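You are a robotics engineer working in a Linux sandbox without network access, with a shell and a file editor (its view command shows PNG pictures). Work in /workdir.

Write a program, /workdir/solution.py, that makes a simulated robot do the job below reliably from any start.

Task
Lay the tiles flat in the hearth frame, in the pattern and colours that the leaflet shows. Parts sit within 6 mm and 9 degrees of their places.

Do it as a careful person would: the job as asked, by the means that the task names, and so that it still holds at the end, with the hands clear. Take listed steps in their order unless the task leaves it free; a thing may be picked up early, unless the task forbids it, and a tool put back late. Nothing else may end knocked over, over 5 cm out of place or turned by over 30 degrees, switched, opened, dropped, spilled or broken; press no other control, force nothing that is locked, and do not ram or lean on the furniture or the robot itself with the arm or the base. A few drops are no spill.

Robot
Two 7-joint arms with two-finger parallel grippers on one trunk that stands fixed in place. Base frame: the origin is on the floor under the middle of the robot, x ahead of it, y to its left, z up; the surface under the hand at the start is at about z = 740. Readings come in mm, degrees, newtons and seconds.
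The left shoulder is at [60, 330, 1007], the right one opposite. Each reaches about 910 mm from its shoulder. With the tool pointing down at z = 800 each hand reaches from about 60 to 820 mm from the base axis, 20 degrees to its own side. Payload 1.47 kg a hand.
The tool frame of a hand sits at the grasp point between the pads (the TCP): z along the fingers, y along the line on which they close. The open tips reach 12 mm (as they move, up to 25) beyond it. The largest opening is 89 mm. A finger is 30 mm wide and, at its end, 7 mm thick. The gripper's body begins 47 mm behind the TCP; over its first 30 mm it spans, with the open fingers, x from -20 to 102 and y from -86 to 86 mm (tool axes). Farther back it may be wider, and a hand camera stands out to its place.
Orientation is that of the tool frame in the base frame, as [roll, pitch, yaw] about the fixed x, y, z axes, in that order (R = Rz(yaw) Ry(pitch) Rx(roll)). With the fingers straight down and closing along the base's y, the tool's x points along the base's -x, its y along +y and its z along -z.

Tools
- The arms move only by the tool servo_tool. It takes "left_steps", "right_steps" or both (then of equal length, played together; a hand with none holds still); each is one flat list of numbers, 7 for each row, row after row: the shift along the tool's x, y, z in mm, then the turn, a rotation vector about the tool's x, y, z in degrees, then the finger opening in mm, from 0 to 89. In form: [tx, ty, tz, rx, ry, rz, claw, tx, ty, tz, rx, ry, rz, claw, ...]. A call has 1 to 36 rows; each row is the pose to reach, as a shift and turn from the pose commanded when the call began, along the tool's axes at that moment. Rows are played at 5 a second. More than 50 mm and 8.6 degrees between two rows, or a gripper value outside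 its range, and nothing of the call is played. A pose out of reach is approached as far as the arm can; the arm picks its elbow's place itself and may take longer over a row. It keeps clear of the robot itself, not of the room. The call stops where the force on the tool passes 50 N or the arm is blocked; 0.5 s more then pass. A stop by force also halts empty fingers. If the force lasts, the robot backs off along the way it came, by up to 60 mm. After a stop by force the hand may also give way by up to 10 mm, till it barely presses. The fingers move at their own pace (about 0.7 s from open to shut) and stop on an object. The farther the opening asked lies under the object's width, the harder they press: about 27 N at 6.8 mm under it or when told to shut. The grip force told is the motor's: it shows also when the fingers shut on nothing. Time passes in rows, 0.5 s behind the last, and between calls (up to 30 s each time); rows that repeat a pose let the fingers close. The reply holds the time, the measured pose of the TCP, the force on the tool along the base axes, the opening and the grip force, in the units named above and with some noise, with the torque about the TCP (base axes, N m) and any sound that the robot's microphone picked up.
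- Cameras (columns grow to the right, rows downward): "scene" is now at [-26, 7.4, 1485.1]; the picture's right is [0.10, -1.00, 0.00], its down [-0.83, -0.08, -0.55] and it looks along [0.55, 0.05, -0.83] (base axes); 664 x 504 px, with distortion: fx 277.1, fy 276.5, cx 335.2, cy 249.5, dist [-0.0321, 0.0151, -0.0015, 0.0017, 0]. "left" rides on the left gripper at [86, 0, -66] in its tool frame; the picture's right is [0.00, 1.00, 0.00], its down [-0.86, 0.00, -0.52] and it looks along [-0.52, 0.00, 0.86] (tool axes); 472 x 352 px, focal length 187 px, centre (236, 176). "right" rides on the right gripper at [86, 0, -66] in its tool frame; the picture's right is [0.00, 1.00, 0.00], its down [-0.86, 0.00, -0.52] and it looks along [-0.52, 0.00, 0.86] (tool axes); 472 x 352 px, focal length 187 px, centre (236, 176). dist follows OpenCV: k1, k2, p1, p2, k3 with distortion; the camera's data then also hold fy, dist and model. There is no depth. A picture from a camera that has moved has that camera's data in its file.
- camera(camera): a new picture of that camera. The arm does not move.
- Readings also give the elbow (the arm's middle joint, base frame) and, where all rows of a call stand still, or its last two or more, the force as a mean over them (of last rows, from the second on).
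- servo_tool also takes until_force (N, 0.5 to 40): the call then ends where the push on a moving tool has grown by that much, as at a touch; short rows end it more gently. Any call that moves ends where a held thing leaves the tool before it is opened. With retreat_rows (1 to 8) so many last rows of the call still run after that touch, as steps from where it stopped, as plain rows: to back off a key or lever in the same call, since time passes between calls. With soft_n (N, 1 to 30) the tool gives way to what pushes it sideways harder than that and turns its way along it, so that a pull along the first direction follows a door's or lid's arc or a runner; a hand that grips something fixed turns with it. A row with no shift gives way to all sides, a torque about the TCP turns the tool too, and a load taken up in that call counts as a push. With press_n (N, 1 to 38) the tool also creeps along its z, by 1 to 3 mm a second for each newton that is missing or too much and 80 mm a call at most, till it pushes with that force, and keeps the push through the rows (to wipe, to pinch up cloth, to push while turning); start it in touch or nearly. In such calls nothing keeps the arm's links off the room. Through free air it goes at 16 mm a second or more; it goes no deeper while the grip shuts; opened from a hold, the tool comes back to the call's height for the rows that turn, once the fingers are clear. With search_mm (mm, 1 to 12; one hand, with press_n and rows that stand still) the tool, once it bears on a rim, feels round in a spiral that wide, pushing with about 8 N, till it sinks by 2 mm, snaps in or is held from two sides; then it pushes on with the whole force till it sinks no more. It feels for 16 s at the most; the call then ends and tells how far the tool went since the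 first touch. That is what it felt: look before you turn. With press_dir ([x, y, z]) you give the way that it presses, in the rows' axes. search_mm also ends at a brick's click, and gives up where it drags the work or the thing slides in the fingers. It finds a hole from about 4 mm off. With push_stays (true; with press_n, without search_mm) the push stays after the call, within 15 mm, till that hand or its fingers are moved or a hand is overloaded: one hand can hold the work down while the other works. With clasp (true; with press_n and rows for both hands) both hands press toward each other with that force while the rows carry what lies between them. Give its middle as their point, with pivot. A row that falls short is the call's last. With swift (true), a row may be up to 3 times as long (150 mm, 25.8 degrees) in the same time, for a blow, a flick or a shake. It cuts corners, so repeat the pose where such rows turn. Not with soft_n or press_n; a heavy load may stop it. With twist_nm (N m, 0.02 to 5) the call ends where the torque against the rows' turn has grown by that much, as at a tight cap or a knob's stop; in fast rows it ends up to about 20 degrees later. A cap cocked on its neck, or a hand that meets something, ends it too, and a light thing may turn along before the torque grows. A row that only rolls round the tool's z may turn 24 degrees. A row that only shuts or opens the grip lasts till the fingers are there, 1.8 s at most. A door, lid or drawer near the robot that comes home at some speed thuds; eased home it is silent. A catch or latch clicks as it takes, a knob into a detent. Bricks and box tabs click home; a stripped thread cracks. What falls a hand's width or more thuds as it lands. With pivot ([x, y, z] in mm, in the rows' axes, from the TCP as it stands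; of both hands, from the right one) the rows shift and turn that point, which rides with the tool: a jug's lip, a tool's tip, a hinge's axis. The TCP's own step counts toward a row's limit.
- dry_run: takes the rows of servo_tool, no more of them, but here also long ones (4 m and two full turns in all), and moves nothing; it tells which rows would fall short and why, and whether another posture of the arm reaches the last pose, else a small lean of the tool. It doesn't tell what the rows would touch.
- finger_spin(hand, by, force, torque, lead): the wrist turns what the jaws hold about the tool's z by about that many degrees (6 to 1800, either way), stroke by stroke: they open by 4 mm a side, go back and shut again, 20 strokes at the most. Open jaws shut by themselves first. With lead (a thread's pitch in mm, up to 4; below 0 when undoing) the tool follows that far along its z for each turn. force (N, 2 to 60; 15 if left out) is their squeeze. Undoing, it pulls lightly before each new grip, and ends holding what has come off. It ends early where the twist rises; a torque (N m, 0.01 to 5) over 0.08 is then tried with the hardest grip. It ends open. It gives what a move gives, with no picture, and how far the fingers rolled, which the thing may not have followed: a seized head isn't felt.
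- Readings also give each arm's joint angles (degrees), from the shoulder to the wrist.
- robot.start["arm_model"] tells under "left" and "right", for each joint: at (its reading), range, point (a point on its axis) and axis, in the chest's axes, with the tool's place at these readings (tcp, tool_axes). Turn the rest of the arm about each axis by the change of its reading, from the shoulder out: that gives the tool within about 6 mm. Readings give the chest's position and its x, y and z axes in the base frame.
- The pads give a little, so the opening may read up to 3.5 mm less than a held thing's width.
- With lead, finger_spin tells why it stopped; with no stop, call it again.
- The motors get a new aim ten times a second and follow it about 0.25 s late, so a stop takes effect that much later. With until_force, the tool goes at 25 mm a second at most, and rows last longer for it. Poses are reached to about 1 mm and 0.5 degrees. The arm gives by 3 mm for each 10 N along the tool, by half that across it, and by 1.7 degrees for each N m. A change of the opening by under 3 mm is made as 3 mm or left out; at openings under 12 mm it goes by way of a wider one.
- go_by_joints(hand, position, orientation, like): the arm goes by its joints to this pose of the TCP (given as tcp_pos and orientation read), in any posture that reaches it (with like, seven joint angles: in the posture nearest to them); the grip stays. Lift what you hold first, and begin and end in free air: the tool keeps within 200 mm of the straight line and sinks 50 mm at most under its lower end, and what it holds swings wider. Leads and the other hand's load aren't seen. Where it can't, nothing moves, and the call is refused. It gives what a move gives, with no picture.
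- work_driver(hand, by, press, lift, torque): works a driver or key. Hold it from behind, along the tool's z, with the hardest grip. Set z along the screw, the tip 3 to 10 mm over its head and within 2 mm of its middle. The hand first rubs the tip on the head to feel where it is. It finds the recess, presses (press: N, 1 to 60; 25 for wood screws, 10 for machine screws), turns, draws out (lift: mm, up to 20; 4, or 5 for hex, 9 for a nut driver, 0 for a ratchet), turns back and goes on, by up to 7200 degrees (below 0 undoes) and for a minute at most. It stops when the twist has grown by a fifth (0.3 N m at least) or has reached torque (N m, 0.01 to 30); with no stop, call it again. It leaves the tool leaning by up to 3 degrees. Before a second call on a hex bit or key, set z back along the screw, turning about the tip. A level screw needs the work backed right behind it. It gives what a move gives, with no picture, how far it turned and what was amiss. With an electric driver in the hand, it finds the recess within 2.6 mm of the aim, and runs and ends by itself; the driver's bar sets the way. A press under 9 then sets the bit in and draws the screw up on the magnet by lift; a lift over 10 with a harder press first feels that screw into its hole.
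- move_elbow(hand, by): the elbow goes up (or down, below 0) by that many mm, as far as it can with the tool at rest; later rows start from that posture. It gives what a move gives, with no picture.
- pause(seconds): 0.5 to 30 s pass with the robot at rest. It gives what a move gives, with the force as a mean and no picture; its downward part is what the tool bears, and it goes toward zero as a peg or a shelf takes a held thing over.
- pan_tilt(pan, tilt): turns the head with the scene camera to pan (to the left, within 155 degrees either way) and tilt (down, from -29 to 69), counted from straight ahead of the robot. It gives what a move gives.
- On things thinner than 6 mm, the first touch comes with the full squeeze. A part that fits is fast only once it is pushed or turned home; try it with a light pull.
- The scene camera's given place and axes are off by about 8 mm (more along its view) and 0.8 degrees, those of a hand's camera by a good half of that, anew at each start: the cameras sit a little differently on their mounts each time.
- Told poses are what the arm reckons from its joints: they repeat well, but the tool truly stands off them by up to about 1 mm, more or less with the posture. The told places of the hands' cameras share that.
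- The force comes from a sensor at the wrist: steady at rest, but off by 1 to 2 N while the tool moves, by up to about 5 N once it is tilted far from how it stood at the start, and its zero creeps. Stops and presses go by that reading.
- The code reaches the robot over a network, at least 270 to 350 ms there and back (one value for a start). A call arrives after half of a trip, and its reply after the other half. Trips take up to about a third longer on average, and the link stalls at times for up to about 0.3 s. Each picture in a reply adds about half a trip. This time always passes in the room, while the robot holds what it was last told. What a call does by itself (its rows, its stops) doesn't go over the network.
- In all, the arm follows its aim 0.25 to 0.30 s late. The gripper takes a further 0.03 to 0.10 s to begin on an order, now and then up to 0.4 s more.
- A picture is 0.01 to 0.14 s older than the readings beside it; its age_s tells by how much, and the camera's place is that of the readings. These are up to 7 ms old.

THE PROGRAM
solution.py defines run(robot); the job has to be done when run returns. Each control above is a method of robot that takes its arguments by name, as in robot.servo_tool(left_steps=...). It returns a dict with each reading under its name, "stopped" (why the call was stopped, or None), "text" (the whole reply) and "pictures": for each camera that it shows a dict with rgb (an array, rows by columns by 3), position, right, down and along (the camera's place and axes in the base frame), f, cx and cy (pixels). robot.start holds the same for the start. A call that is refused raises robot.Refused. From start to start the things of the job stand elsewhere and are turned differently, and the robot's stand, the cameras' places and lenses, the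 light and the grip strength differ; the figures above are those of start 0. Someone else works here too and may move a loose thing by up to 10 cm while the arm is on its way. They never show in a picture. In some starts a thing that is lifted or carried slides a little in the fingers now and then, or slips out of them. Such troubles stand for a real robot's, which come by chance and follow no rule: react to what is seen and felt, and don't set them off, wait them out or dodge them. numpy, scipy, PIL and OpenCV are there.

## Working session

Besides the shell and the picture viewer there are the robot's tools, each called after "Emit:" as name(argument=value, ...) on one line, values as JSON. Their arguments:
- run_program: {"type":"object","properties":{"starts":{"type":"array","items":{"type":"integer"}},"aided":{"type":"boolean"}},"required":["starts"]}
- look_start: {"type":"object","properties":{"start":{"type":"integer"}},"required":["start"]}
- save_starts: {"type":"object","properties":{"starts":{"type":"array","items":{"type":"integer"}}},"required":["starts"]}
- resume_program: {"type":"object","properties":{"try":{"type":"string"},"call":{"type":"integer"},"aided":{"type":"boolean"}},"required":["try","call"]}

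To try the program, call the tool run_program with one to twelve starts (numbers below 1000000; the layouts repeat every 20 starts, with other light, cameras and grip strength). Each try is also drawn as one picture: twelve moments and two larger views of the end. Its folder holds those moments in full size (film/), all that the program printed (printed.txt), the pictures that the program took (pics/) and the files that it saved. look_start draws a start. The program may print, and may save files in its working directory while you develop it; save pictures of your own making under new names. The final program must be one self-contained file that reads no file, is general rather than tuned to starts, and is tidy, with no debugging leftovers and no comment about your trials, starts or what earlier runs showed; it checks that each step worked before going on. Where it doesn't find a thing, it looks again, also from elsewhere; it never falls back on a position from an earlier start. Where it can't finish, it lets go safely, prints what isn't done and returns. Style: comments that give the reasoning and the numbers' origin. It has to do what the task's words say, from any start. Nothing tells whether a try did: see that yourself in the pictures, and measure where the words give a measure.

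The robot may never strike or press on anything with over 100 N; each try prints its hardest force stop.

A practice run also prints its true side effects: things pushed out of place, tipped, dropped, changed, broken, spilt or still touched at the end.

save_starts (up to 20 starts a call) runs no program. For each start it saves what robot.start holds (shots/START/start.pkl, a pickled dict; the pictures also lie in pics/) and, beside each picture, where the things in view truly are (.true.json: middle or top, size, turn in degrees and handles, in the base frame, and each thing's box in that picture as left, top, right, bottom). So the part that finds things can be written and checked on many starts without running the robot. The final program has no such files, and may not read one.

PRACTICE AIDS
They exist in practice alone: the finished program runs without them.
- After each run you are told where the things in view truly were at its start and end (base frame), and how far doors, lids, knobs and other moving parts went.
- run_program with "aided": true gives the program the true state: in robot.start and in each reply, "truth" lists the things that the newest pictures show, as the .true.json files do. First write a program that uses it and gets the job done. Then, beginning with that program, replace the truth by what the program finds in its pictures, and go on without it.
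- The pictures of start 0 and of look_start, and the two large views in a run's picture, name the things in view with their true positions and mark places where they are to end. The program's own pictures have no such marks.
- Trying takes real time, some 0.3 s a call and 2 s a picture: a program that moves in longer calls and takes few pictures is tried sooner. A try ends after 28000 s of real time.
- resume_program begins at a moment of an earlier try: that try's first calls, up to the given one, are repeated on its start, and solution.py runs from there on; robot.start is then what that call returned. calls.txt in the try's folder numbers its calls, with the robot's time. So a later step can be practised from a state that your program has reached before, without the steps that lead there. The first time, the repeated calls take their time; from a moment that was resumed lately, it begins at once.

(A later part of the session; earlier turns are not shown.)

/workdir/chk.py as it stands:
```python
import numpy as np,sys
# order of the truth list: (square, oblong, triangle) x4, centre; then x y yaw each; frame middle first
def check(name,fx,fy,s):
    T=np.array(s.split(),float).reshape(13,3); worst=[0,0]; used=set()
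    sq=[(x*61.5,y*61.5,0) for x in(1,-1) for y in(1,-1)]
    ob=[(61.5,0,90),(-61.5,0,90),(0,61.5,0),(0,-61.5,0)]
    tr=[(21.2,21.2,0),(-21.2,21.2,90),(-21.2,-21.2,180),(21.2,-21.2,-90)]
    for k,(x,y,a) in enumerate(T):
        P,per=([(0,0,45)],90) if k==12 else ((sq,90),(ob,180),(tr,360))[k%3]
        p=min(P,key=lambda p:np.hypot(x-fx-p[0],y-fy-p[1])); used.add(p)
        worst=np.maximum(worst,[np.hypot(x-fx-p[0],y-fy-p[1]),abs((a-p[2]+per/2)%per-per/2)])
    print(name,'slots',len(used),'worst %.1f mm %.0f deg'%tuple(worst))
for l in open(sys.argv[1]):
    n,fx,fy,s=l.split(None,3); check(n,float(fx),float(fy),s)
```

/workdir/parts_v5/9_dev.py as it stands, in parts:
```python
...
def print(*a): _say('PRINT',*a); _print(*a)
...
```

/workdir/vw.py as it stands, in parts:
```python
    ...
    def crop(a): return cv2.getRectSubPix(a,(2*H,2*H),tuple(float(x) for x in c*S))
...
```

View /workdir/v/c.png

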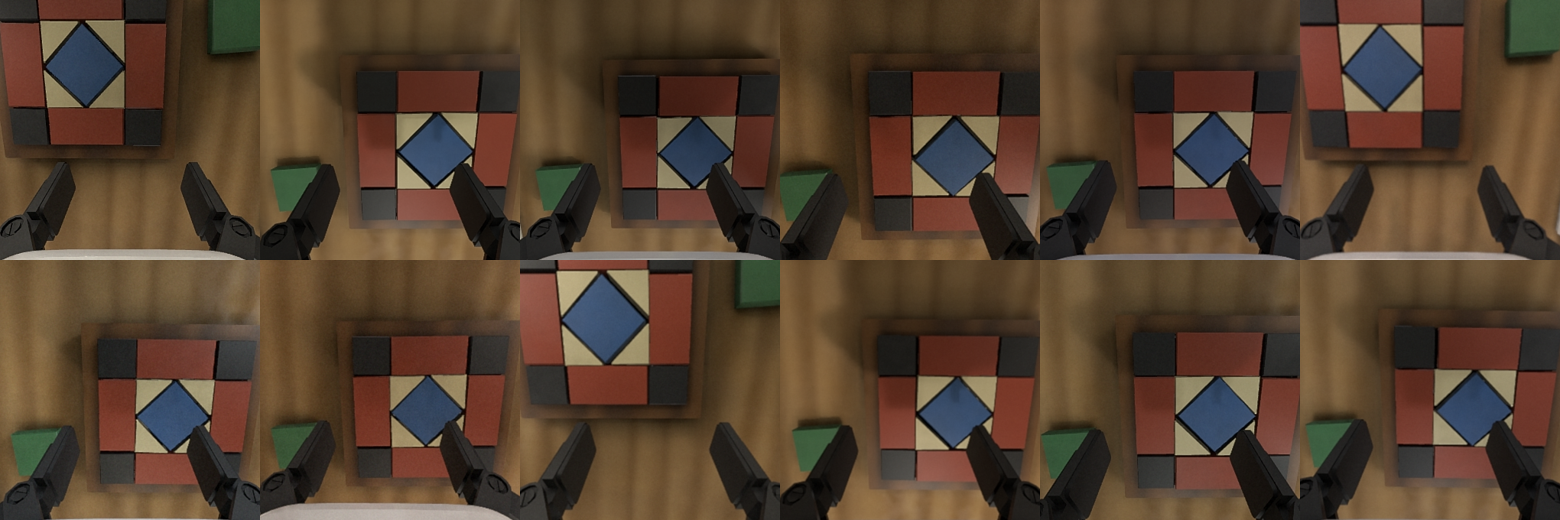

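Emit:
run_program(starts=[1012,1013,1014,1015,1016,1017,1018,1019], aided=false)

```text
start 1012: the program ran to its end; ended at 883 s after 420 calls; force stops 0; side effects: none; picture: runs/022_start1012/film.png
truly, at the start (base frame, mm): square tile middle [408.0, -127.0, 758.0], turned 3.0 degrees; oblong tile middle [450.0, 208.0, 758.0], turned 82.0 degrees; triangle tile middle [513.0, -164.0, 758.0], turned -85.0 degrees; square tile middle [426.0, -229.0, 758.0], turned -85.0 degrees; oblong tile middle [515.0, 175.0, 758.0], turned -85.0 degrees; triangle tile middle [513.0, -239.0, 758.0], turned -92.0 degrees; square tile middle [590.0, -185.0, 758.0], turned 25.0 degrees; oblong tile middle [537.0, 272.0, 755.0], turned 148.0 degrees; triangle tile middle [658.0, -164.0, 758.0], turned -87.0 degrees; square tile middle [728.0, -188.0, 758.0], turned 151.0 degrees; oblong tile middle [707.0, 134.0, 758.0], turned -89.0 degrees; triangle tile middle [658.0, -239.0, 758.0], turned -94.0 degrees; centre tile middle [688.0, -71.0, 758.0], turned 103.0 degrees; hearth frame middle [540.0, -10.0, 761.0], turned -90.0 degrees; spare tile middle [700.0, 40.0, 758.0], turned -86.0 degrees; tiling board middle [675.0, -10.0, 746.0], turned -90.0 degrees
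truly, at the end (base frame, mm): square tile middle [476.0, -72.0, 771.0], turned -1.0 degrees; oblong tile middle [600.0, -11.0, 771.0], turned 89.0 degrees; triangle tile middle [561.0, -31.0, 771.0], turned -91.0 degrees; square tile middle [478.0, 52.0, 771.0], turned -91.0 degrees; oblong tile middle [478.0, -11.0, 771.0], turned -91.0 degrees; triangle tile middle [516.0, -33.0, 771.0], turned 179.0 degrees; square tile middle [599.0, -73.0, 771.0], turned -1.0 degrees; oblong tile middle [539.0, -72.0, 771.0], turned 179.0 degrees; triangle tile middle [561.0, 12.0, 771.0], turned -1.0 degrees; square tile middle [600.0, 50.0, 771.0], turned 179.0 degrees; oblong tile middle [538.0, 51.0, 771.0], turned 179.0 degrees; triangle tile middle [517.0, 13.0, 771.0], turned 88.0 degrees; centre tile middle [539.0, -10.0, 771.0], turned 134.0 degrees; orange t-shirt middle [558.0, 436.0, 788.0], its own corners (two of the hem, then the upper outer ends) [[566.0, 343.0, 747.0], [539.0, 447.0, 746.0], [687.0, 356.0, 756.0], [498.0, 367.0, 745.0]], the middle of its top edge [590.0, 547.0, 749.0], 12% lying open; laundry tote middle [580.0, 445.0, 782.0], turned -90.0 degrees; folded orange t-shirt middle [601.0, -458.0, 769.0], turned -89.0 degrees
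The leaflet shows a blue centre.
Setback: the tile slipped out of the fingers.
All 13 tiles lie in their places.

start 1013: the program ran to its end; ended at 741 s after 374 calls; force stops 0; side effects: none; picture: runs/022_start1013/film.png
truly, at the start (base frame, mm): square tile middle [406.0, -157.0, 758.0], turned 69.0 degrees; oblong tile middle [595.0, 145.0, 758.0], turned -58.0 degrees; triangle tile middle [481.0, -167.0, 758.0], turned -119.0 degrees; square tile middle [396.0, -47.0, 758.0], turned -174.0 degrees; oblong tile middle [450.0, 196.0, 758.0], turned 74.0 degrees; triangle tile middle [513.0, -239.0, 758.0], turned -92.0 degrees; square tile middle [565.0, -169.0, 758.0], turned -54.0 degrees; oblong tile middle [686.0, 159.0, 758.0], turned -61.0 degrees; triangle tile middle [658.0, -164.0, 758.0], turned -87.0 degrees; square tile middle [585.0, -238.0, 758.0], turned -92.0 degrees; oblong tile middle [705.0, 256.0, 758.0], turned 152.0 degrees; triangle tile middle [658.0, -239.0, 758.0], turned -94.0 degrees; centre tile middle [713.0, -61.0, 758.0], turned -116.0 degrees; hearth frame middle [540.0, -10.0, 761.0], turned -90.0 degrees; folded orange t-shirt middle [601.0, -458.0, 769.0], turned -89.0 degrees; folded orange t-shirt middle [607.0, -453.0, 749.0], turned -91.0 degrees
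truly, at the end (base frame, mm): square tile middle [480.0, 52.0, 771.0], turned 90.0 degrees; oblong tile middle [603.0, -10.0, 771.0], turned -91.0 degrees; triangle tile middle [563.0, -32.0, 771.0], turned -92.0 degrees; square tile middle [479.0, -70.0, 771.0], turned 179.0 degrees; oblong tile middle [480.0, -9.0, 771.0], turned 89.0 degrees; triangle tile middle [518.0, -32.0, 771.0], turned 179.0 degrees; square tile middle [602.0, -72.0, 771.0], turned -90.0 degrees; oblong tile middle [542.0, 52.0, 771.0], turned 0.0 degrees; triangle tile middle [565.0, 13.0, 771.0], turned -1.0 degrees; square tile middle [604.0, 52.0, 771.0], turned 0.0 degrees; oblong tile middle [541.0, -71.0, 771.0], turned 179.0 degrees; triangle tile middle [520.0, 14.0, 771.0], turned 89.0 degrees; centre tile middle [540.0, -9.0, 771.0], turned -136.0 degrees; orange t-shirt middle [558.0, 436.0, 788.0], its own corners (two of the hem, then the upper outer ends) [[566.0, 343.0, 747.0], [539.0, 447.0, 746.0], [687.0, 356.0, 756.0], [498.0, 367.0, 745.0]], the middle of its top edge [590.0, 547.0, 749.0], 12% lying open; laundry tote middle [580.0, 445.0, 782.0], turned -90.0 degrees; folded orange t-shirt middle [601.0, -458.0, 769.0], turned -89.0 degrees
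The leaflet shows a blue centre.
All 13 tiles lie in their places.

start 1014: the program ran to its end; ended at 758 s after 382 calls; force stops 0; side effects: none; picture: runs/022_start1014/film.png
truly, at the start (base frame, mm): square tile middle [390.0, -63.0, 758.0], turned -87.0 degrees; oblong tile middle [352.0, 359.0, 758.0], turned -98.0 degrees; triangle tile middle [351.0, 82.0, 758.0], turned 95.0 degrees; square tile middle [390.0, -138.0, 758.0], turned -94.0 degrees; oblong tile middle [447.0, 232.0, 758.0], turned -3.0 degrees; triangle tile middle [457.0, -132.0, 758.0], turned -83.0 degrees; square tile middle [527.0, -52.0, 758.0], turned -91.0 degrees; oblong tile middle [540.0, 275.0, 758.0], turned -92.0 degrees; triangle tile middle [651.0, -29.0, 758.0], turned 147.0 degrees; square tile middle [454.0, -51.0, 758.0], turned 160.0 degrees; oblong tile middle [585.0, 370.0, 755.0], turned -8.0 degrees; triangle tile middle [567.0, -131.0, 758.0], turned 29.0 degrees; centre tile middle [650.0, 40.0, 758.0], turned -90.0 degrees; hearth frame middle [490.0, 90.0, 761.0], turned -90.0 degrees; spare tile middle [650.0, 140.0, 758.0], turned -86.0 degrees; tiling board middle [625.0, 90.0, 746.0], turned -90.0 degrees
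truly, at the end (base frame, mm): square tile middle [428.0, 29.0, 771.0], turned -91.0 degrees; oblong tile middle [490.0, 29.0, 771.0], turned -179.0 degrees; triangle tile middle [468.0, 114.0, 771.0], turned 90.0 degrees; square tile middle [552.0, 152.0, 771.0], turned 180.0 degrees; oblong tile middle [490.0, 152.0, 771.0], turned 0.0 degrees; triangle tile middle [512.0, 68.0, 771.0], turned -90.0 degrees; square tile middle [552.0, 28.0, 771.0], turned -90.0 degrees; oblong tile middle [551.0, 89.0, 771.0], turned -90.0 degrees; triangle tile middle [468.0, 68.0, 771.0], turned -179.0 degrees; square tile middle [429.0, 152.0, 771.0], turned -180.0 degrees; oblong tile middle [428.0, 91.0, 771.0], turned -90.0 degrees; triangle tile middle [513.0, 112.0, 771.0], turned 0.0 degrees; centre tile middle [490.0, 90.0, 771.0], turned -133.0 degrees; orange t-shirt middle [508.0, 537.0, 788.0], its own corners (two of the hem, then the upper outer ends) [[516.0, 443.0, 747.0], [489.0, 547.0, 746.0], [637.0, 456.0, 756.0], [448.0, 467.0, 745.0]], the middle of its top edge [540.0, 647.0, 749.0], 12% lying open; laundry tote middle [530.0, 545.0, 782.0], turned -90.0 degrees; folded orange t-shirt middle [551.0, -358.0, 769.0], turned -89.0 degrees
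The leaflet shows a blue centre.
All 13 tiles lie in their places.

start 1015: the program ran to its end; ended at 1120 s after 511 calls; force stops 0; side effects: none; picture: runs/022_start1015/film.png
truly, at the start (base frame, mm): square tile middle [378.0, -221.0, 758.0], turned 142.0 degrees; oblong tile middle [362.0, 222.0, 758.0], turned 4.0 degrees; triangle tile middle [354.0, 38.0, 758.0], turned -162.0 degrees; square tile middle [469.0, -164.0, 758.0], turned 20.0 degrees; oblong tile middle [633.0, 272.0, 756.0], turned -52.0 degrees; triangle tile middle [463.0, -239.0, 758.0], turned -92.0 degrees; square tile middle [347.0, -105.0, 758.0], turned 79.0 degrees; oblong tile middle [530.0, 268.0, 755.0], turned -180.0 degrees; triangle tile middle [608.0, -164.0, 758.0], turned -87.0 degrees; square tile middle [542.0, -225.0, 758.0], turned 49.0 degrees; oblong tile middle [566.0, 158.0, 758.0], turned 20.0 degrees; triangle tile middle [608.0, -239.0, 758.0], turned -94.0 degrees; centre tile middle [650.0, -60.0, 758.0], turned -90.0 degrees; folded orange t-shirt middle [551.0, -457.0, 769.0], turned -89.0 degrees; folded orange t-shirt middle [557.0, -453.0, 749.0], turned -91.0 degrees; hearth frame middle [490.0, -10.0, 761.0], turned -90.0 degrees
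truly, at the end (base frame, mm): square tile middle [551.0, 52.0, 771.0], turned 90.0 degrees; oblong tile middle [491.0, -71.0, 771.0], turned 0.0 degrees; triangle tile middle [468.0, -32.0, 771.0], turned -179.0 degrees; square tile middle [429.0, -72.0, 771.0], turned 0.0 degrees; oblong tile middle [552.0, -8.0, 771.0], turned -90.0 degrees; triangle tile middle [511.0, 13.0, 771.0], turned -1.0 degrees; square tile middle [429.0, 52.0, 771.0], turned 90.0 degrees; oblong tile middle [429.0, -10.0, 771.0], turned 90.0 degrees; triangle tile middle [513.0, -32.0, 771.0], turned -89.0 degrees; square tile middle [552.0, -71.0, 771.0], turned 89.0 degrees; oblong tile middle [491.0, 52.0, 771.0], turned 0.0 degrees; triangle tile middle [469.0, 13.0, 771.0], turned 89.0 degrees; centre tile middle [490.0, -9.0, 771.0], turned -45.0 degrees; orange t-shirt middle [507.0, 437.0, 788.0], its own corners (two of the hem, then the upper outer ends) [[516.0, 343.0, 747.0], [489.0, 447.0, 746.0], [637.0, 356.0, 756.0], [448.0, 368.0, 745.0]], the middle of its top edge [540.0, 547.0, 749.0], 12% lying open; laundry tote middle [530.0, 445.0, 782.0], turned -90.0 degrees; folded orange t-shirt middle [551.0, -457.0, 769.0], turned -89.0 degrees
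The leaflet shows a blue centre.
Setback: the tile slipped out of the fingers.
Setback: the tile slipped out of the fingers.
Setback: no loose triangle is in sight.
All 13 tiles lie in their places.

start 1016: the program ran to its end; ended at 749 s after 357 calls; force stops 0; side effects: none; picture: runs/022_start1016/film.png
truly, at the start (base frame, mm): square tile middle [253.0, -113.0, 758.0], turned -24.0 degrees; oblong tile middle [290.0, 225.0, 758.0], turned -94.0 degrees; triangle tile middle [363.0, -114.0, 758.0], turned -85.0 degrees; square tile middle [290.0, -188.0, 758.0], turned -94.0 degrees; oblong tile middle [353.0, 319.0, 755.0], turned 2.0 degrees; triangle tile middle [363.0, -189.0, 758.0], turned -92.0 degrees; square tile middle [435.0, -113.0, 758.0], turned -85.0 degrees; oblong tile middle [424.0, 223.0, 758.0], turned 96.0 degrees; triangle tile middle [508.0, -114.0, 758.0], turned -87.0 degrees; square tile middle [435.0, -188.0, 758.0], turned -92.0 degrees; oblong tile middle [525.0, 278.0, 758.0], turned 159.0 degrees; triangle tile middle [508.0, -189.0, 758.0], turned -94.0 degrees; centre tile middle [547.0, -21.0, 758.0], turned 44.0 degrees; folded orange t-shirt middle [451.0, -407.0, 769.0], turned -89.0 degrees; hearth frame middle [390.0, 40.0, 761.0], turned -90.0 degrees; folded orange t-shirt middle [457.0, -403.0, 749.0], turned -91.0 degrees
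truly, at the end (base frame, mm): square tile middle [328.0, -21.0, 771.0], turned 0.0 degrees; oblong tile middle [328.0, 39.0, 771.0], turned -90.0 degrees; triangle tile middle [413.0, 18.0, 771.0], turned -90.0 degrees; square tile middle [328.0, 102.0, 771.0], turned -90.0 degrees; oblong tile middle [390.0, -21.0, 771.0], turned 0.0 degrees; triangle tile middle [367.0, 19.0, 771.0], turned 179.0 degrees; square tile middle [452.0, -22.0, 771.0], turned -90.0 degrees; oblong tile middle [451.0, 40.0, 771.0], turned 90.0 degrees; triangle tile middle [411.0, 61.0, 771.0], turned 0.0 degrees; square tile middle [451.0, 102.0, 771.0], turned 0.0 degrees; oblong tile middle [390.0, 102.0, 771.0], turned -180.0 degrees; triangle tile middle [368.0, 63.0, 771.0], turned 91.0 degrees; centre tile middle [389.0, 41.0, 771.0], turned 45.0 degrees; orange t-shirt middle [407.0, 487.0, 788.0], its own corners (two of the hem, then the upper outer ends) [[416.0, 393.0, 747.0], [389.0, 497.0, 746.0], [537.0, 406.0, 756.0], [348.0, 418.0, 745.0]], the middle of its top edge [440.0, 597.0, 749.0], 12% lying open; laundry tote middle [430.0, 495.0, 782.0], turned -90.0 degrees; folded orange t-shirt middle [451.0, -407.0, 769.0], turned -89.0 degrees
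The leaflet shows a blue centre.
All 13 tiles lie in their places.

start 1017: the program ran to its end; ended at 791 s after 384 calls; force stops 0; side effects: none; picture: runs/022_start1017/film.png
truly, at the start (base frame, mm): square tile middle [390.0, -113.0, 758.0], turned -87.0 degrees; oblong tile middle [387.0, 264.0, 758.0], turned -7.0 degrees; triangle tile middle [352.0, 48.0, 758.0], turned 66.0 degrees; square tile middle [390.0, -188.0, 758.0], turned -94.0 degrees; oblong tile middle [465.0, 225.0, 758.0], turned -85.0 degrees; triangle tile middle [463.0, -189.0, 758.0], turned -92.0 degrees; square tile middle [535.0, -113.0, 758.0], turned -85.0 degrees; oblong tile middle [508.0, 321.0, 754.0], turned 180.0 degrees; triangle tile middle [676.0, -123.0, 758.0], turned -135.0 degrees; square tile middle [593.0, -123.0, 758.0], turned 12.0 degrees; oblong tile middle [570.0, 212.0, 758.0], turned 20.0 degrees; triangle tile middle [608.0, -189.0, 758.0], turned -94.0 degrees; centre tile middle [646.0, 2.0, 758.0], turned 24.0 degrees; folded orange t-shirt middle [551.0, -408.0, 769.0], turned -89.0 degrees; folded orange t-shirt middle [557.0, -403.0, 749.0], turned -91.0 degrees; hearth frame middle [490.0, 40.0, 761.0], turned -90.0 degrees
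truly, at the end (base frame, mm): square tile middle [428.0, -22.0, 771.0], turned -90.0 degrees; oblong tile middle [429.0, 39.0, 771.0], turned -90.0 degrees; triangle tile middle [468.0, 63.0, 771.0], turned 89.0 degrees; square tile middle [428.0, 100.0, 771.0], turned -90.0 degrees; oblong tile middle [551.0, 39.0, 771.0], turned -90.0 degrees; triangle tile middle [512.0, 17.0, 771.0], turned -88.0 degrees; square tile middle [551.0, -22.0, 771.0], turned -91.0 degrees; oblong tile middle [490.0, -22.0, 771.0], turned -180.0 degrees; triangle tile middle [467.0, 18.0, 771.0], turned 179.0 degrees; square tile middle [552.0, 101.0, 771.0], turned 0.0 degrees; oblong tile middle [491.0, 101.0, 771.0], turned 0.0 degrees; triangle tile middle [511.0, 63.0, 771.0], turned 0.0 degrees; centre tile middle [489.0, 39.0, 771.0], turned 45.0 degrees; orange t-shirt middle [508.0, 487.0, 788.0], its own corners (two of the hem, then the upper outer ends) [[516.0, 393.0, 747.0], [489.0, 497.0, 746.0], [637.0, 406.0, 756.0], [448.0, 417.0, 745.0]], the middle of its top edge [540.0, 597.0, 749.0], 12% lying open; laundry tote middle [530.0, 495.0, 782.0], turned -90.0 degrees; folded orange t-shirt middle [551.0, -408.0, 769.0], turned -89.0 degrees
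The leaflet shows a blue centre.
Setback: a finger came down on something by the blue centre.
All 13 tiles lie in their places.

start 1018: the program ran to its end; ended at 762 s after 378 calls; force stops 0; side effects: none; picture: runs/022_start1018/film.png
truly, at the start (base frame, mm): square tile middle [355.0, -16.0, 758.0], turned 101.0 degrees; oblong tile middle [377.0, 294.0, 758.0], turned 52.0 degrees; triangle tile middle [440.0, 1.0, 758.0], turned -116.0 degrees; square tile middle [375.0, -76.0, 758.0], turned -73.0 degrees; oblong tile middle [465.0, 325.0, 758.0], turned -85.0 degrees; triangle tile middle [463.0, -89.0, 758.0], turned -92.0 degrees; square tile middle [535.0, -13.0, 758.0], turned -85.0 degrees; oblong tile middle [555.0, 349.0, 758.0], turned 65.0 degrees; triangle tile middle [663.0, 17.0, 758.0], turned -69.0 degrees; square tile middle [535.0, -88.0, 758.0], turned -92.0 degrees; oblong tile middle [646.0, 361.0, 758.0], turned -132.0 degrees; triangle tile middle [608.0, -89.0, 758.0], turned -94.0 degrees; centre tile middle [650.0, 90.0, 758.0], turned -90.0 degrees; hearth frame middle [490.0, 140.0, 761.0], turned -90.0 degrees; folded orange t-shirt middle [551.0, -308.0, 769.0], turned -89.0 degrees; tiling board middle [625.0, 140.0, 746.0], turned -90.0 degrees
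truly, at the end (base frame, mm): square tile middle [549.0, 202.0, 771.0], turned 1.0 degrees; oblong tile middle [489.0, 201.0, 771.0], turned 0.0 degrees; triangle tile middle [511.0, 118.0, 771.0], turned -91.0 degrees; square tile middle [427.0, 202.0, 771.0], turned -180.0 degrees; oblong tile middle [428.0, 139.0, 771.0], turned -90.0 degrees; triangle tile middle [466.0, 117.0, 771.0], turned 180.0 degrees; square tile middle [550.0, 79.0, 771.0], turned -90.0 degrees; oblong tile middle [551.0, 140.0, 771.0], turned 90.0 degrees; triangle tile middle [511.0, 162.0, 771.0], turned 2.0 degrees; square tile middle [428.0, 78.0, 771.0], turned -90.0 degrees; oblong tile middle [490.0, 78.0, 771.0], turned -180.0 degrees; triangle tile middle [467.0, 163.0, 771.0], turned 90.0 degrees; centre tile middle [488.0, 140.0, 771.0], turned -135.0 degrees; orange t-shirt middle [508.0, 587.0, 788.0], its own corners (two of the hem, then the upper outer ends) [[516.0, 493.0, 747.0], [489.0, 597.0, 746.0], [637.0, 506.0, 756.0], [448.0, 517.0, 745.0]], the middle of its top edge [540.0, 697.0, 749.0], 12% lying open; laundry tote middle [530.0, 595.0, 782.0], turned -90.0 degrees
The leaflet shows a blue centre.
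All 13 tiles lie in their places.

start 1019: the program ran to its end; ended at 757 s after 358 calls; force stops 0; side effects: none; picture: runs/022_start1019/film.png
truly, at the start (base frame, mm): square tile middle [250.0, -59.0, 758.0], turned -1.0 degrees; oblong tile middle [290.0, 225.0, 758.0], turned -94.0 degrees; triangle tile middle [395.0, -99.0, 758.0], turned 151.0 degrees; square tile middle [300.0, -158.0, 758.0], turned 147.0 degrees; oblong tile middle [399.0, 216.0, 758.0], turned 58.0 degrees; triangle tile middle [363.0, -189.0, 758.0], turned -92.0 degrees; square tile middle [582.0, -197.0, 758.0], turned 96.0 degrees; oblong tile middle [523.0, 321.0, 756.0], turned 51.0 degrees; triangle tile middle [508.0, -114.0, 758.0], turned -87.0 degrees; square tile middle [435.0, -188.0, 758.0], turned -92.0 degrees; oblong tile middle [556.0, 193.0, 758.0], turned 8.0 degrees; triangle tile middle [508.0, -189.0, 758.0], turned -94.0 degrees; centre tile middle [556.0, -38.0, 758.0], turned 133.0 degrees; hearth frame middle [390.0, 40.0, 761.0], turned -90.0 degrees; folded orange t-shirt middle [451.0, -407.0, 769.0], turned -89.0 degrees; folded orange t-shirt middle [457.0, -403.0, 749.0], turned -91.0 degrees
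truly, at the end (base frame, mm): square tile middle [329.0, 100.0, 771.0], turned 0.0 degrees; oblong tile middle [329.0, 39.0, 771.0], turned -90.0 degrees; triangle tile middle [367.0, 17.0, 771.0], turned 179.0 degrees; square tile middle [328.0, -22.0, 771.0], turned -180.0 degrees; oblong tile middle [390.0, 102.0, 771.0], turned 0.0 degrees; triangle tile middle [369.0, 62.0, 771.0], turned 91.0 degrees; square tile middle [451.0, 100.0, 771.0], turned 180.0 degrees; oblong tile middle [390.0, -22.0, 771.0], turned 0.0 degrees; triangle tile middle [412.0, 16.0, 771.0], turned -91.0 degrees; square tile middle [452.0, -22.0, 771.0], turned -90.0 degrees; oblong tile middle [452.0, 39.0, 771.0], turned -90.0 degrees; triangle tile middle [412.0, 63.0, 771.0], turned 0.0 degrees; centre tile middle [389.0, 40.0, 771.0], turned 135.0 degrees; orange t-shirt middle [408.0, 487.0, 788.0], its own corners (two of the hem, then the upper outer ends) [[416.0, 393.0, 747.0], [389.0, 497.0, 746.0], [537.0, 406.0, 756.0], [348.0, 418.0, 745.0]], the middle of its top edge [440.0, 597.0, 749.0], 12% lying open; laundry tote middle [430.0, 495.0, 782.0], turned -90.0 degrees; folded orange t-shirt middle [451.0, -407.0, 769.0], turned -89.0 degrees
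The leaflet shows a blue centre.
All 13 tiles lie in their places.
```

```bash
cd /workdir && cat > t22.txt <<'E'
1012 540 -10 476 -72 -1 600 -11 89 561 -31 -91 478 52 -91 478 -11 -91 516 -33 179 599 -73 -1 539 -72 179 561 12 -1 600 50 179 538 51 179 517 13 88 539 -10 134
1013 540 -10 480 52 90 603 -10 -91 563 -32 -92 479 -70 179 480 -9 89 518 -32 179 602 -72 -90 542 52 0 565 13 -1 604 52 0 541 -71 179 520 14 89 540 -9 -136
1014 490 90 428 29 -91 490 29 -179 468 114 90 552 152 180 490 152 0 512 68 -90 552 28 -90 551 89 -90 468 68 -179 429 152 -180 428 91 -90 513 112 0 490 90 -133
1015 490 -10 551 52 90 491 -71 0 468 -32 -179 429 -72 0 552 -8 -90 511 13 -1 429 52 90 429 -10 90 513 -32 -89 552 -71 89 491 52 0 469 13 89 490 -9 -45
1016 390 40 328 -21 0 328 39 -90 413 18 -90 328 102 -90 390 -21 0 367 19 179 452 -22 -90 451 40 90 411 61 0 451 102 0 390 102 -180 368 63 91 389 41 45
1017 490 40 428 -22 -90 429 39 -90 468 63 89 428 100 -90 551 39 -90 512 17 -88 551 -22 -91 490 -22 -180 467 18 179 552 101 0 491 101 0 511 63 0 489 39 45
1018 490 140 549 202 1 489 201 0 511 118 -91 427 202 -180 428 139 -90 466 117 180 550 79 -90 551 140 90 511 162 2 428 78 -90 490 78 -180 467 163 90 488 140 -135
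1019 390 40 329 100 0 329 39 -90 367 17 179 328 -22 -180 390 102 0 369 62 91 451 100 180 390 -22 0 412 16 -91 452 -22 -90 452 39 -90 412 63 0 389 40 135
E
python3 chk.py t22.txt; python3 chk.py t21.txt
python3 - <<'E'
from PIL import Image
import glob,os
ims=[]
for s in range(1012,1020):
    fs=sorted(glob.glob(f'runs/022_start{s}/film/*'))
    print(s,[os.path.basename(f) for f in fs][-3:])
E
cat runs/02[12]_start*/printed.txt | sort | uniq -c
```

```text
1012 slots 13 worst 3.3 mm 2 deg
1013 slots 13 worst 4.2 mm 2 deg
1014 slots 13 worst 2.9 mm 2 deg
1015 slots 13 worst 2.1 mm 1 deg
1016 slots 13 worst 2.0 mm 1 deg
1017 slots 13 worst 2.0 mm 2 deg
1018 slots 13 worst 3.3 mm 2 deg
1019 slots 13 worst 2.9 mm 1 deg
1000 slots 13 worst 2.0 mm 1 deg
1001 slots 13 worst 2.5 mm 1 deg
1002 slots 13 worst 2.5 mm 1 deg
1003 slots 13 worst 2.2 mm 2 deg
1004 slots 13 worst 2.9 mm 2 deg
1005 slots 13 worst 2.5 mm 2 deg
1006 slots 13 worst 2.1 mm 3 deg
1007 slots 13 worst 2.0 mm 1 deg
1008 slots 13 worst 2.5 mm 1 deg
1009 slots 13 worst 2.5 mm 2 deg
1010 slots 13 worst 2.5 mm 1 deg
1011 slots 13 worst 2.8 mm 1 deg
1012 ['09_642s.png', '10_832s.png', '11_883s.png']
1013 ['09_496s.png', '10_617s.png', '11_741s.png']
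1014 ['09_511s.png', '10_641s.png', '11_758s.png']
1015 ['09_806s.png', '10_974s.png', '11_1120s.png']
1016 ['09_478s.png', '10_627s.png', '11_749s.png']
1017 ['09_509s.png', '10_627s.png', '11_791s.png']
1018 ['09_504s.png', '10_625s.png', '11_762s.png']
1019 ['09_500s.png', '10_616s.png', '11_757s.png']
     20 All 13 tiles lie in their places.
      1 Setback: a finger came down on something by the blue centre.
      1 Setback: no loose square is in sight.
      1 Setback: no loose triangle is in sight.
      1 Setback: the fingers missed the square.
      1 Setback: the right arm fell short of [463. 120. 817.].
      1 Setback: the square is not where it was.
      4 Setback: the tile slipped out of the fingers.
      1 Setback: the triangle is not where it was.
     20 The leaflet shows a blue centre.
```

View /workdir/runs/022_start1015/film.png

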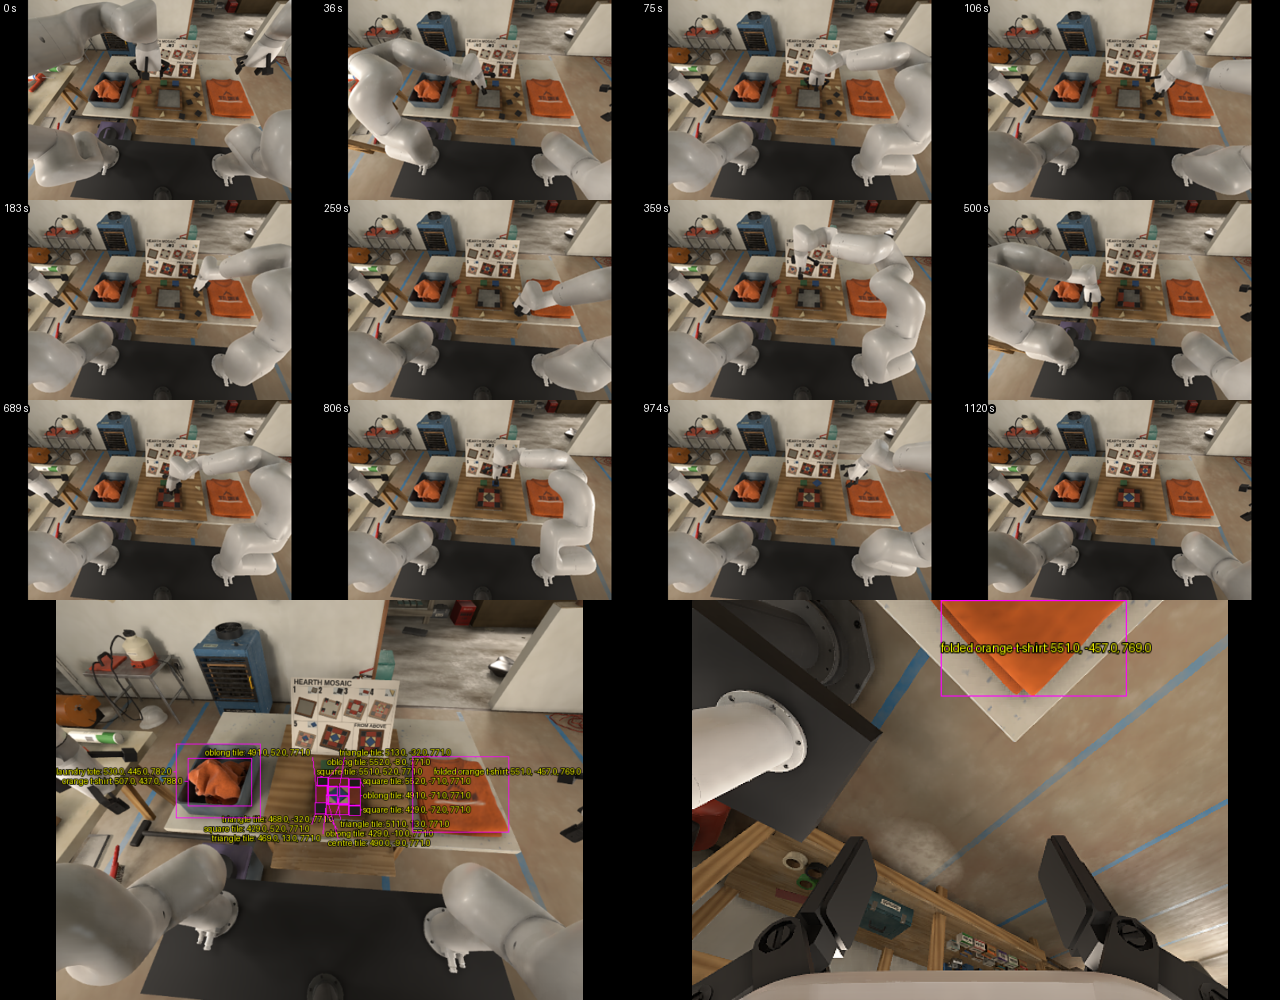

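```bash
cd /workdir && python3 - <<'E'
from PIL import Image, ImageDraw
import glob,os
fs=sorted(glob.glob('runs/022_start1015/film/*'))[6:]
W=Image.new('RGB',(3*520,2*420))
for i,f in enumerate(fs):
    im=Image.open(f).convert('RGB'); 
    if i==0: print(im.size)
    sx=im.size[0]/664
    c=im.crop((int(280*sx),int(180*sx),int(450*sx),int(317*sx))).resize((520,420),Image.LANCZOS)
    ImageDraw.Draw(c).text((5,5),os.path.basename(f),fill=(255,255,0))
    W.paste(c,((i%3)*520,(i//3)*420))
W.save('v/c.png')
E
grep -n "def run" -A75 solution.py | tail -120; grep -n "came down on" -B25 -A8 solution.py | head -90
```

```text
(640, 400)
1580:def run(robot):
1581-    job = Job(robot)
1582-    try:
1583-        job.get_ready()
1584-        job.work()
1585-    except (Mishap, robot.Refused) as trouble:
1586-        print(f'Stopping: {trouble}.')
1587-    if job.arm:
1588-        with suppress(robot.Refused):
1589-            job.recover()
1590-    faults = [SHAPES[slot.colour].name for slot in job.faults()]
1591-    if not job.slots:
1592-        print('Not done: no tile is laid.')
1593-    elif faults:
1594-        print(f'Not done: missing or out of place: {", ".join(faults)}.')
1595-    else:
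1596-        print('All 13 tiles lie in their places.')
1272-        lacking = [max(0, 25 - arm.spare_reach(spot)) * 3 + max(0, 25 - layer.spare_reach(spot))
1273-                   for spot in spots]
1274-        # An open finger needs 24 mm beside the tile, and the hand's body 70 mm to the edge.
1275-        cost = (8 * np.maximum(0, tile.shape.radius + 25 - room) + 3 * np.array(lacking)
1276-                + .15 * apart(spots, tile.p) + np.maximum(0, self.board.beyond(spots) + 70))
1277-        return at_height(spots[cost.argmin()], BOARD)
1278-
1279-    # -------------------------------------------------------------------------------- acting
1280-
1281-    def carry_height(self, tile):
1282-        """The TCP's height that takes the held tile over everything else by 10 mm."""
1283-        highest = max([RIM + 7] + [other.top for other in self.others(tile)])
1284-        return highest + 10 + self.arm.p[2] - min(tile.corners[:, 2].min(), self.arm.p[2] - 25)
1285-
1286-    def take(self, tile, grasp):
1287-        """Grips a tile and tells whether the hold is true."""
1288-        arm, axis = self.arm, tool_axes(grasp.yaw, grasp.tilt)[:, 2]
1289-        above = grasp.p - axis * (max(tile.top + 6 + tip(grasp.width) - grasp.p[2], 10) / -axis[2])
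1290-        arm.travel(above + 12 * UP, grasp.yaw, grasp.tilt, gap=grasp.opening)
1291-        arm.settle(above, grasp.yaw, grasp.tilt)
1292-        self.failed.append(grasp)
1293-        if arm.move(grasp.p, grasp.yaw, grasp.tilt, step=3, hold=2, until_force=4):
1294-            # The tips swing down as they shut, so they have to back off from what they touch.
1295-            higher = arm.p - axis * (1 + tip(grasp.width) - tip(grasp.opening))
1296-            if (grasp.p - higher) @ axis > grasp.depth - 2.5:
1297:                raise Mishap(f'a finger came down on something by the {tile.shape.name}')
1298-            arm.move(higher)
1299-        arm.set_fingers(0)
1300-        if arm.gap < 8 or abs(arm.gap - grasp.width) > 12:
1301-            raise Mishap(f'the fingers missed the {tile.shape.name}')
1302-        self.failed.pop()
1303-        arm.holding, tile.checked = tile, False
1304-        self.hold = Body(arm.to_local(tile.p), arm.R.T @ tile.R)
1305-        return grasp.true and abs(arm.gap - grasp.width) < 2.5 and abs(arm.p[2] - grasp.p[2]) < 2
```

View /workdir/v/c.png

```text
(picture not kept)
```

```bash
cd /workdir && head -3 runs/022_start1017/calls.txt | cut -c1-300; grep -n -i "stop\|until" runs/022_start1017/calls.txt | cut -c1-260 | tail -12
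```

```text
1 3.2 s go_by_joints
2 6.9 s go_by_joints
3 7.2 s camera
```

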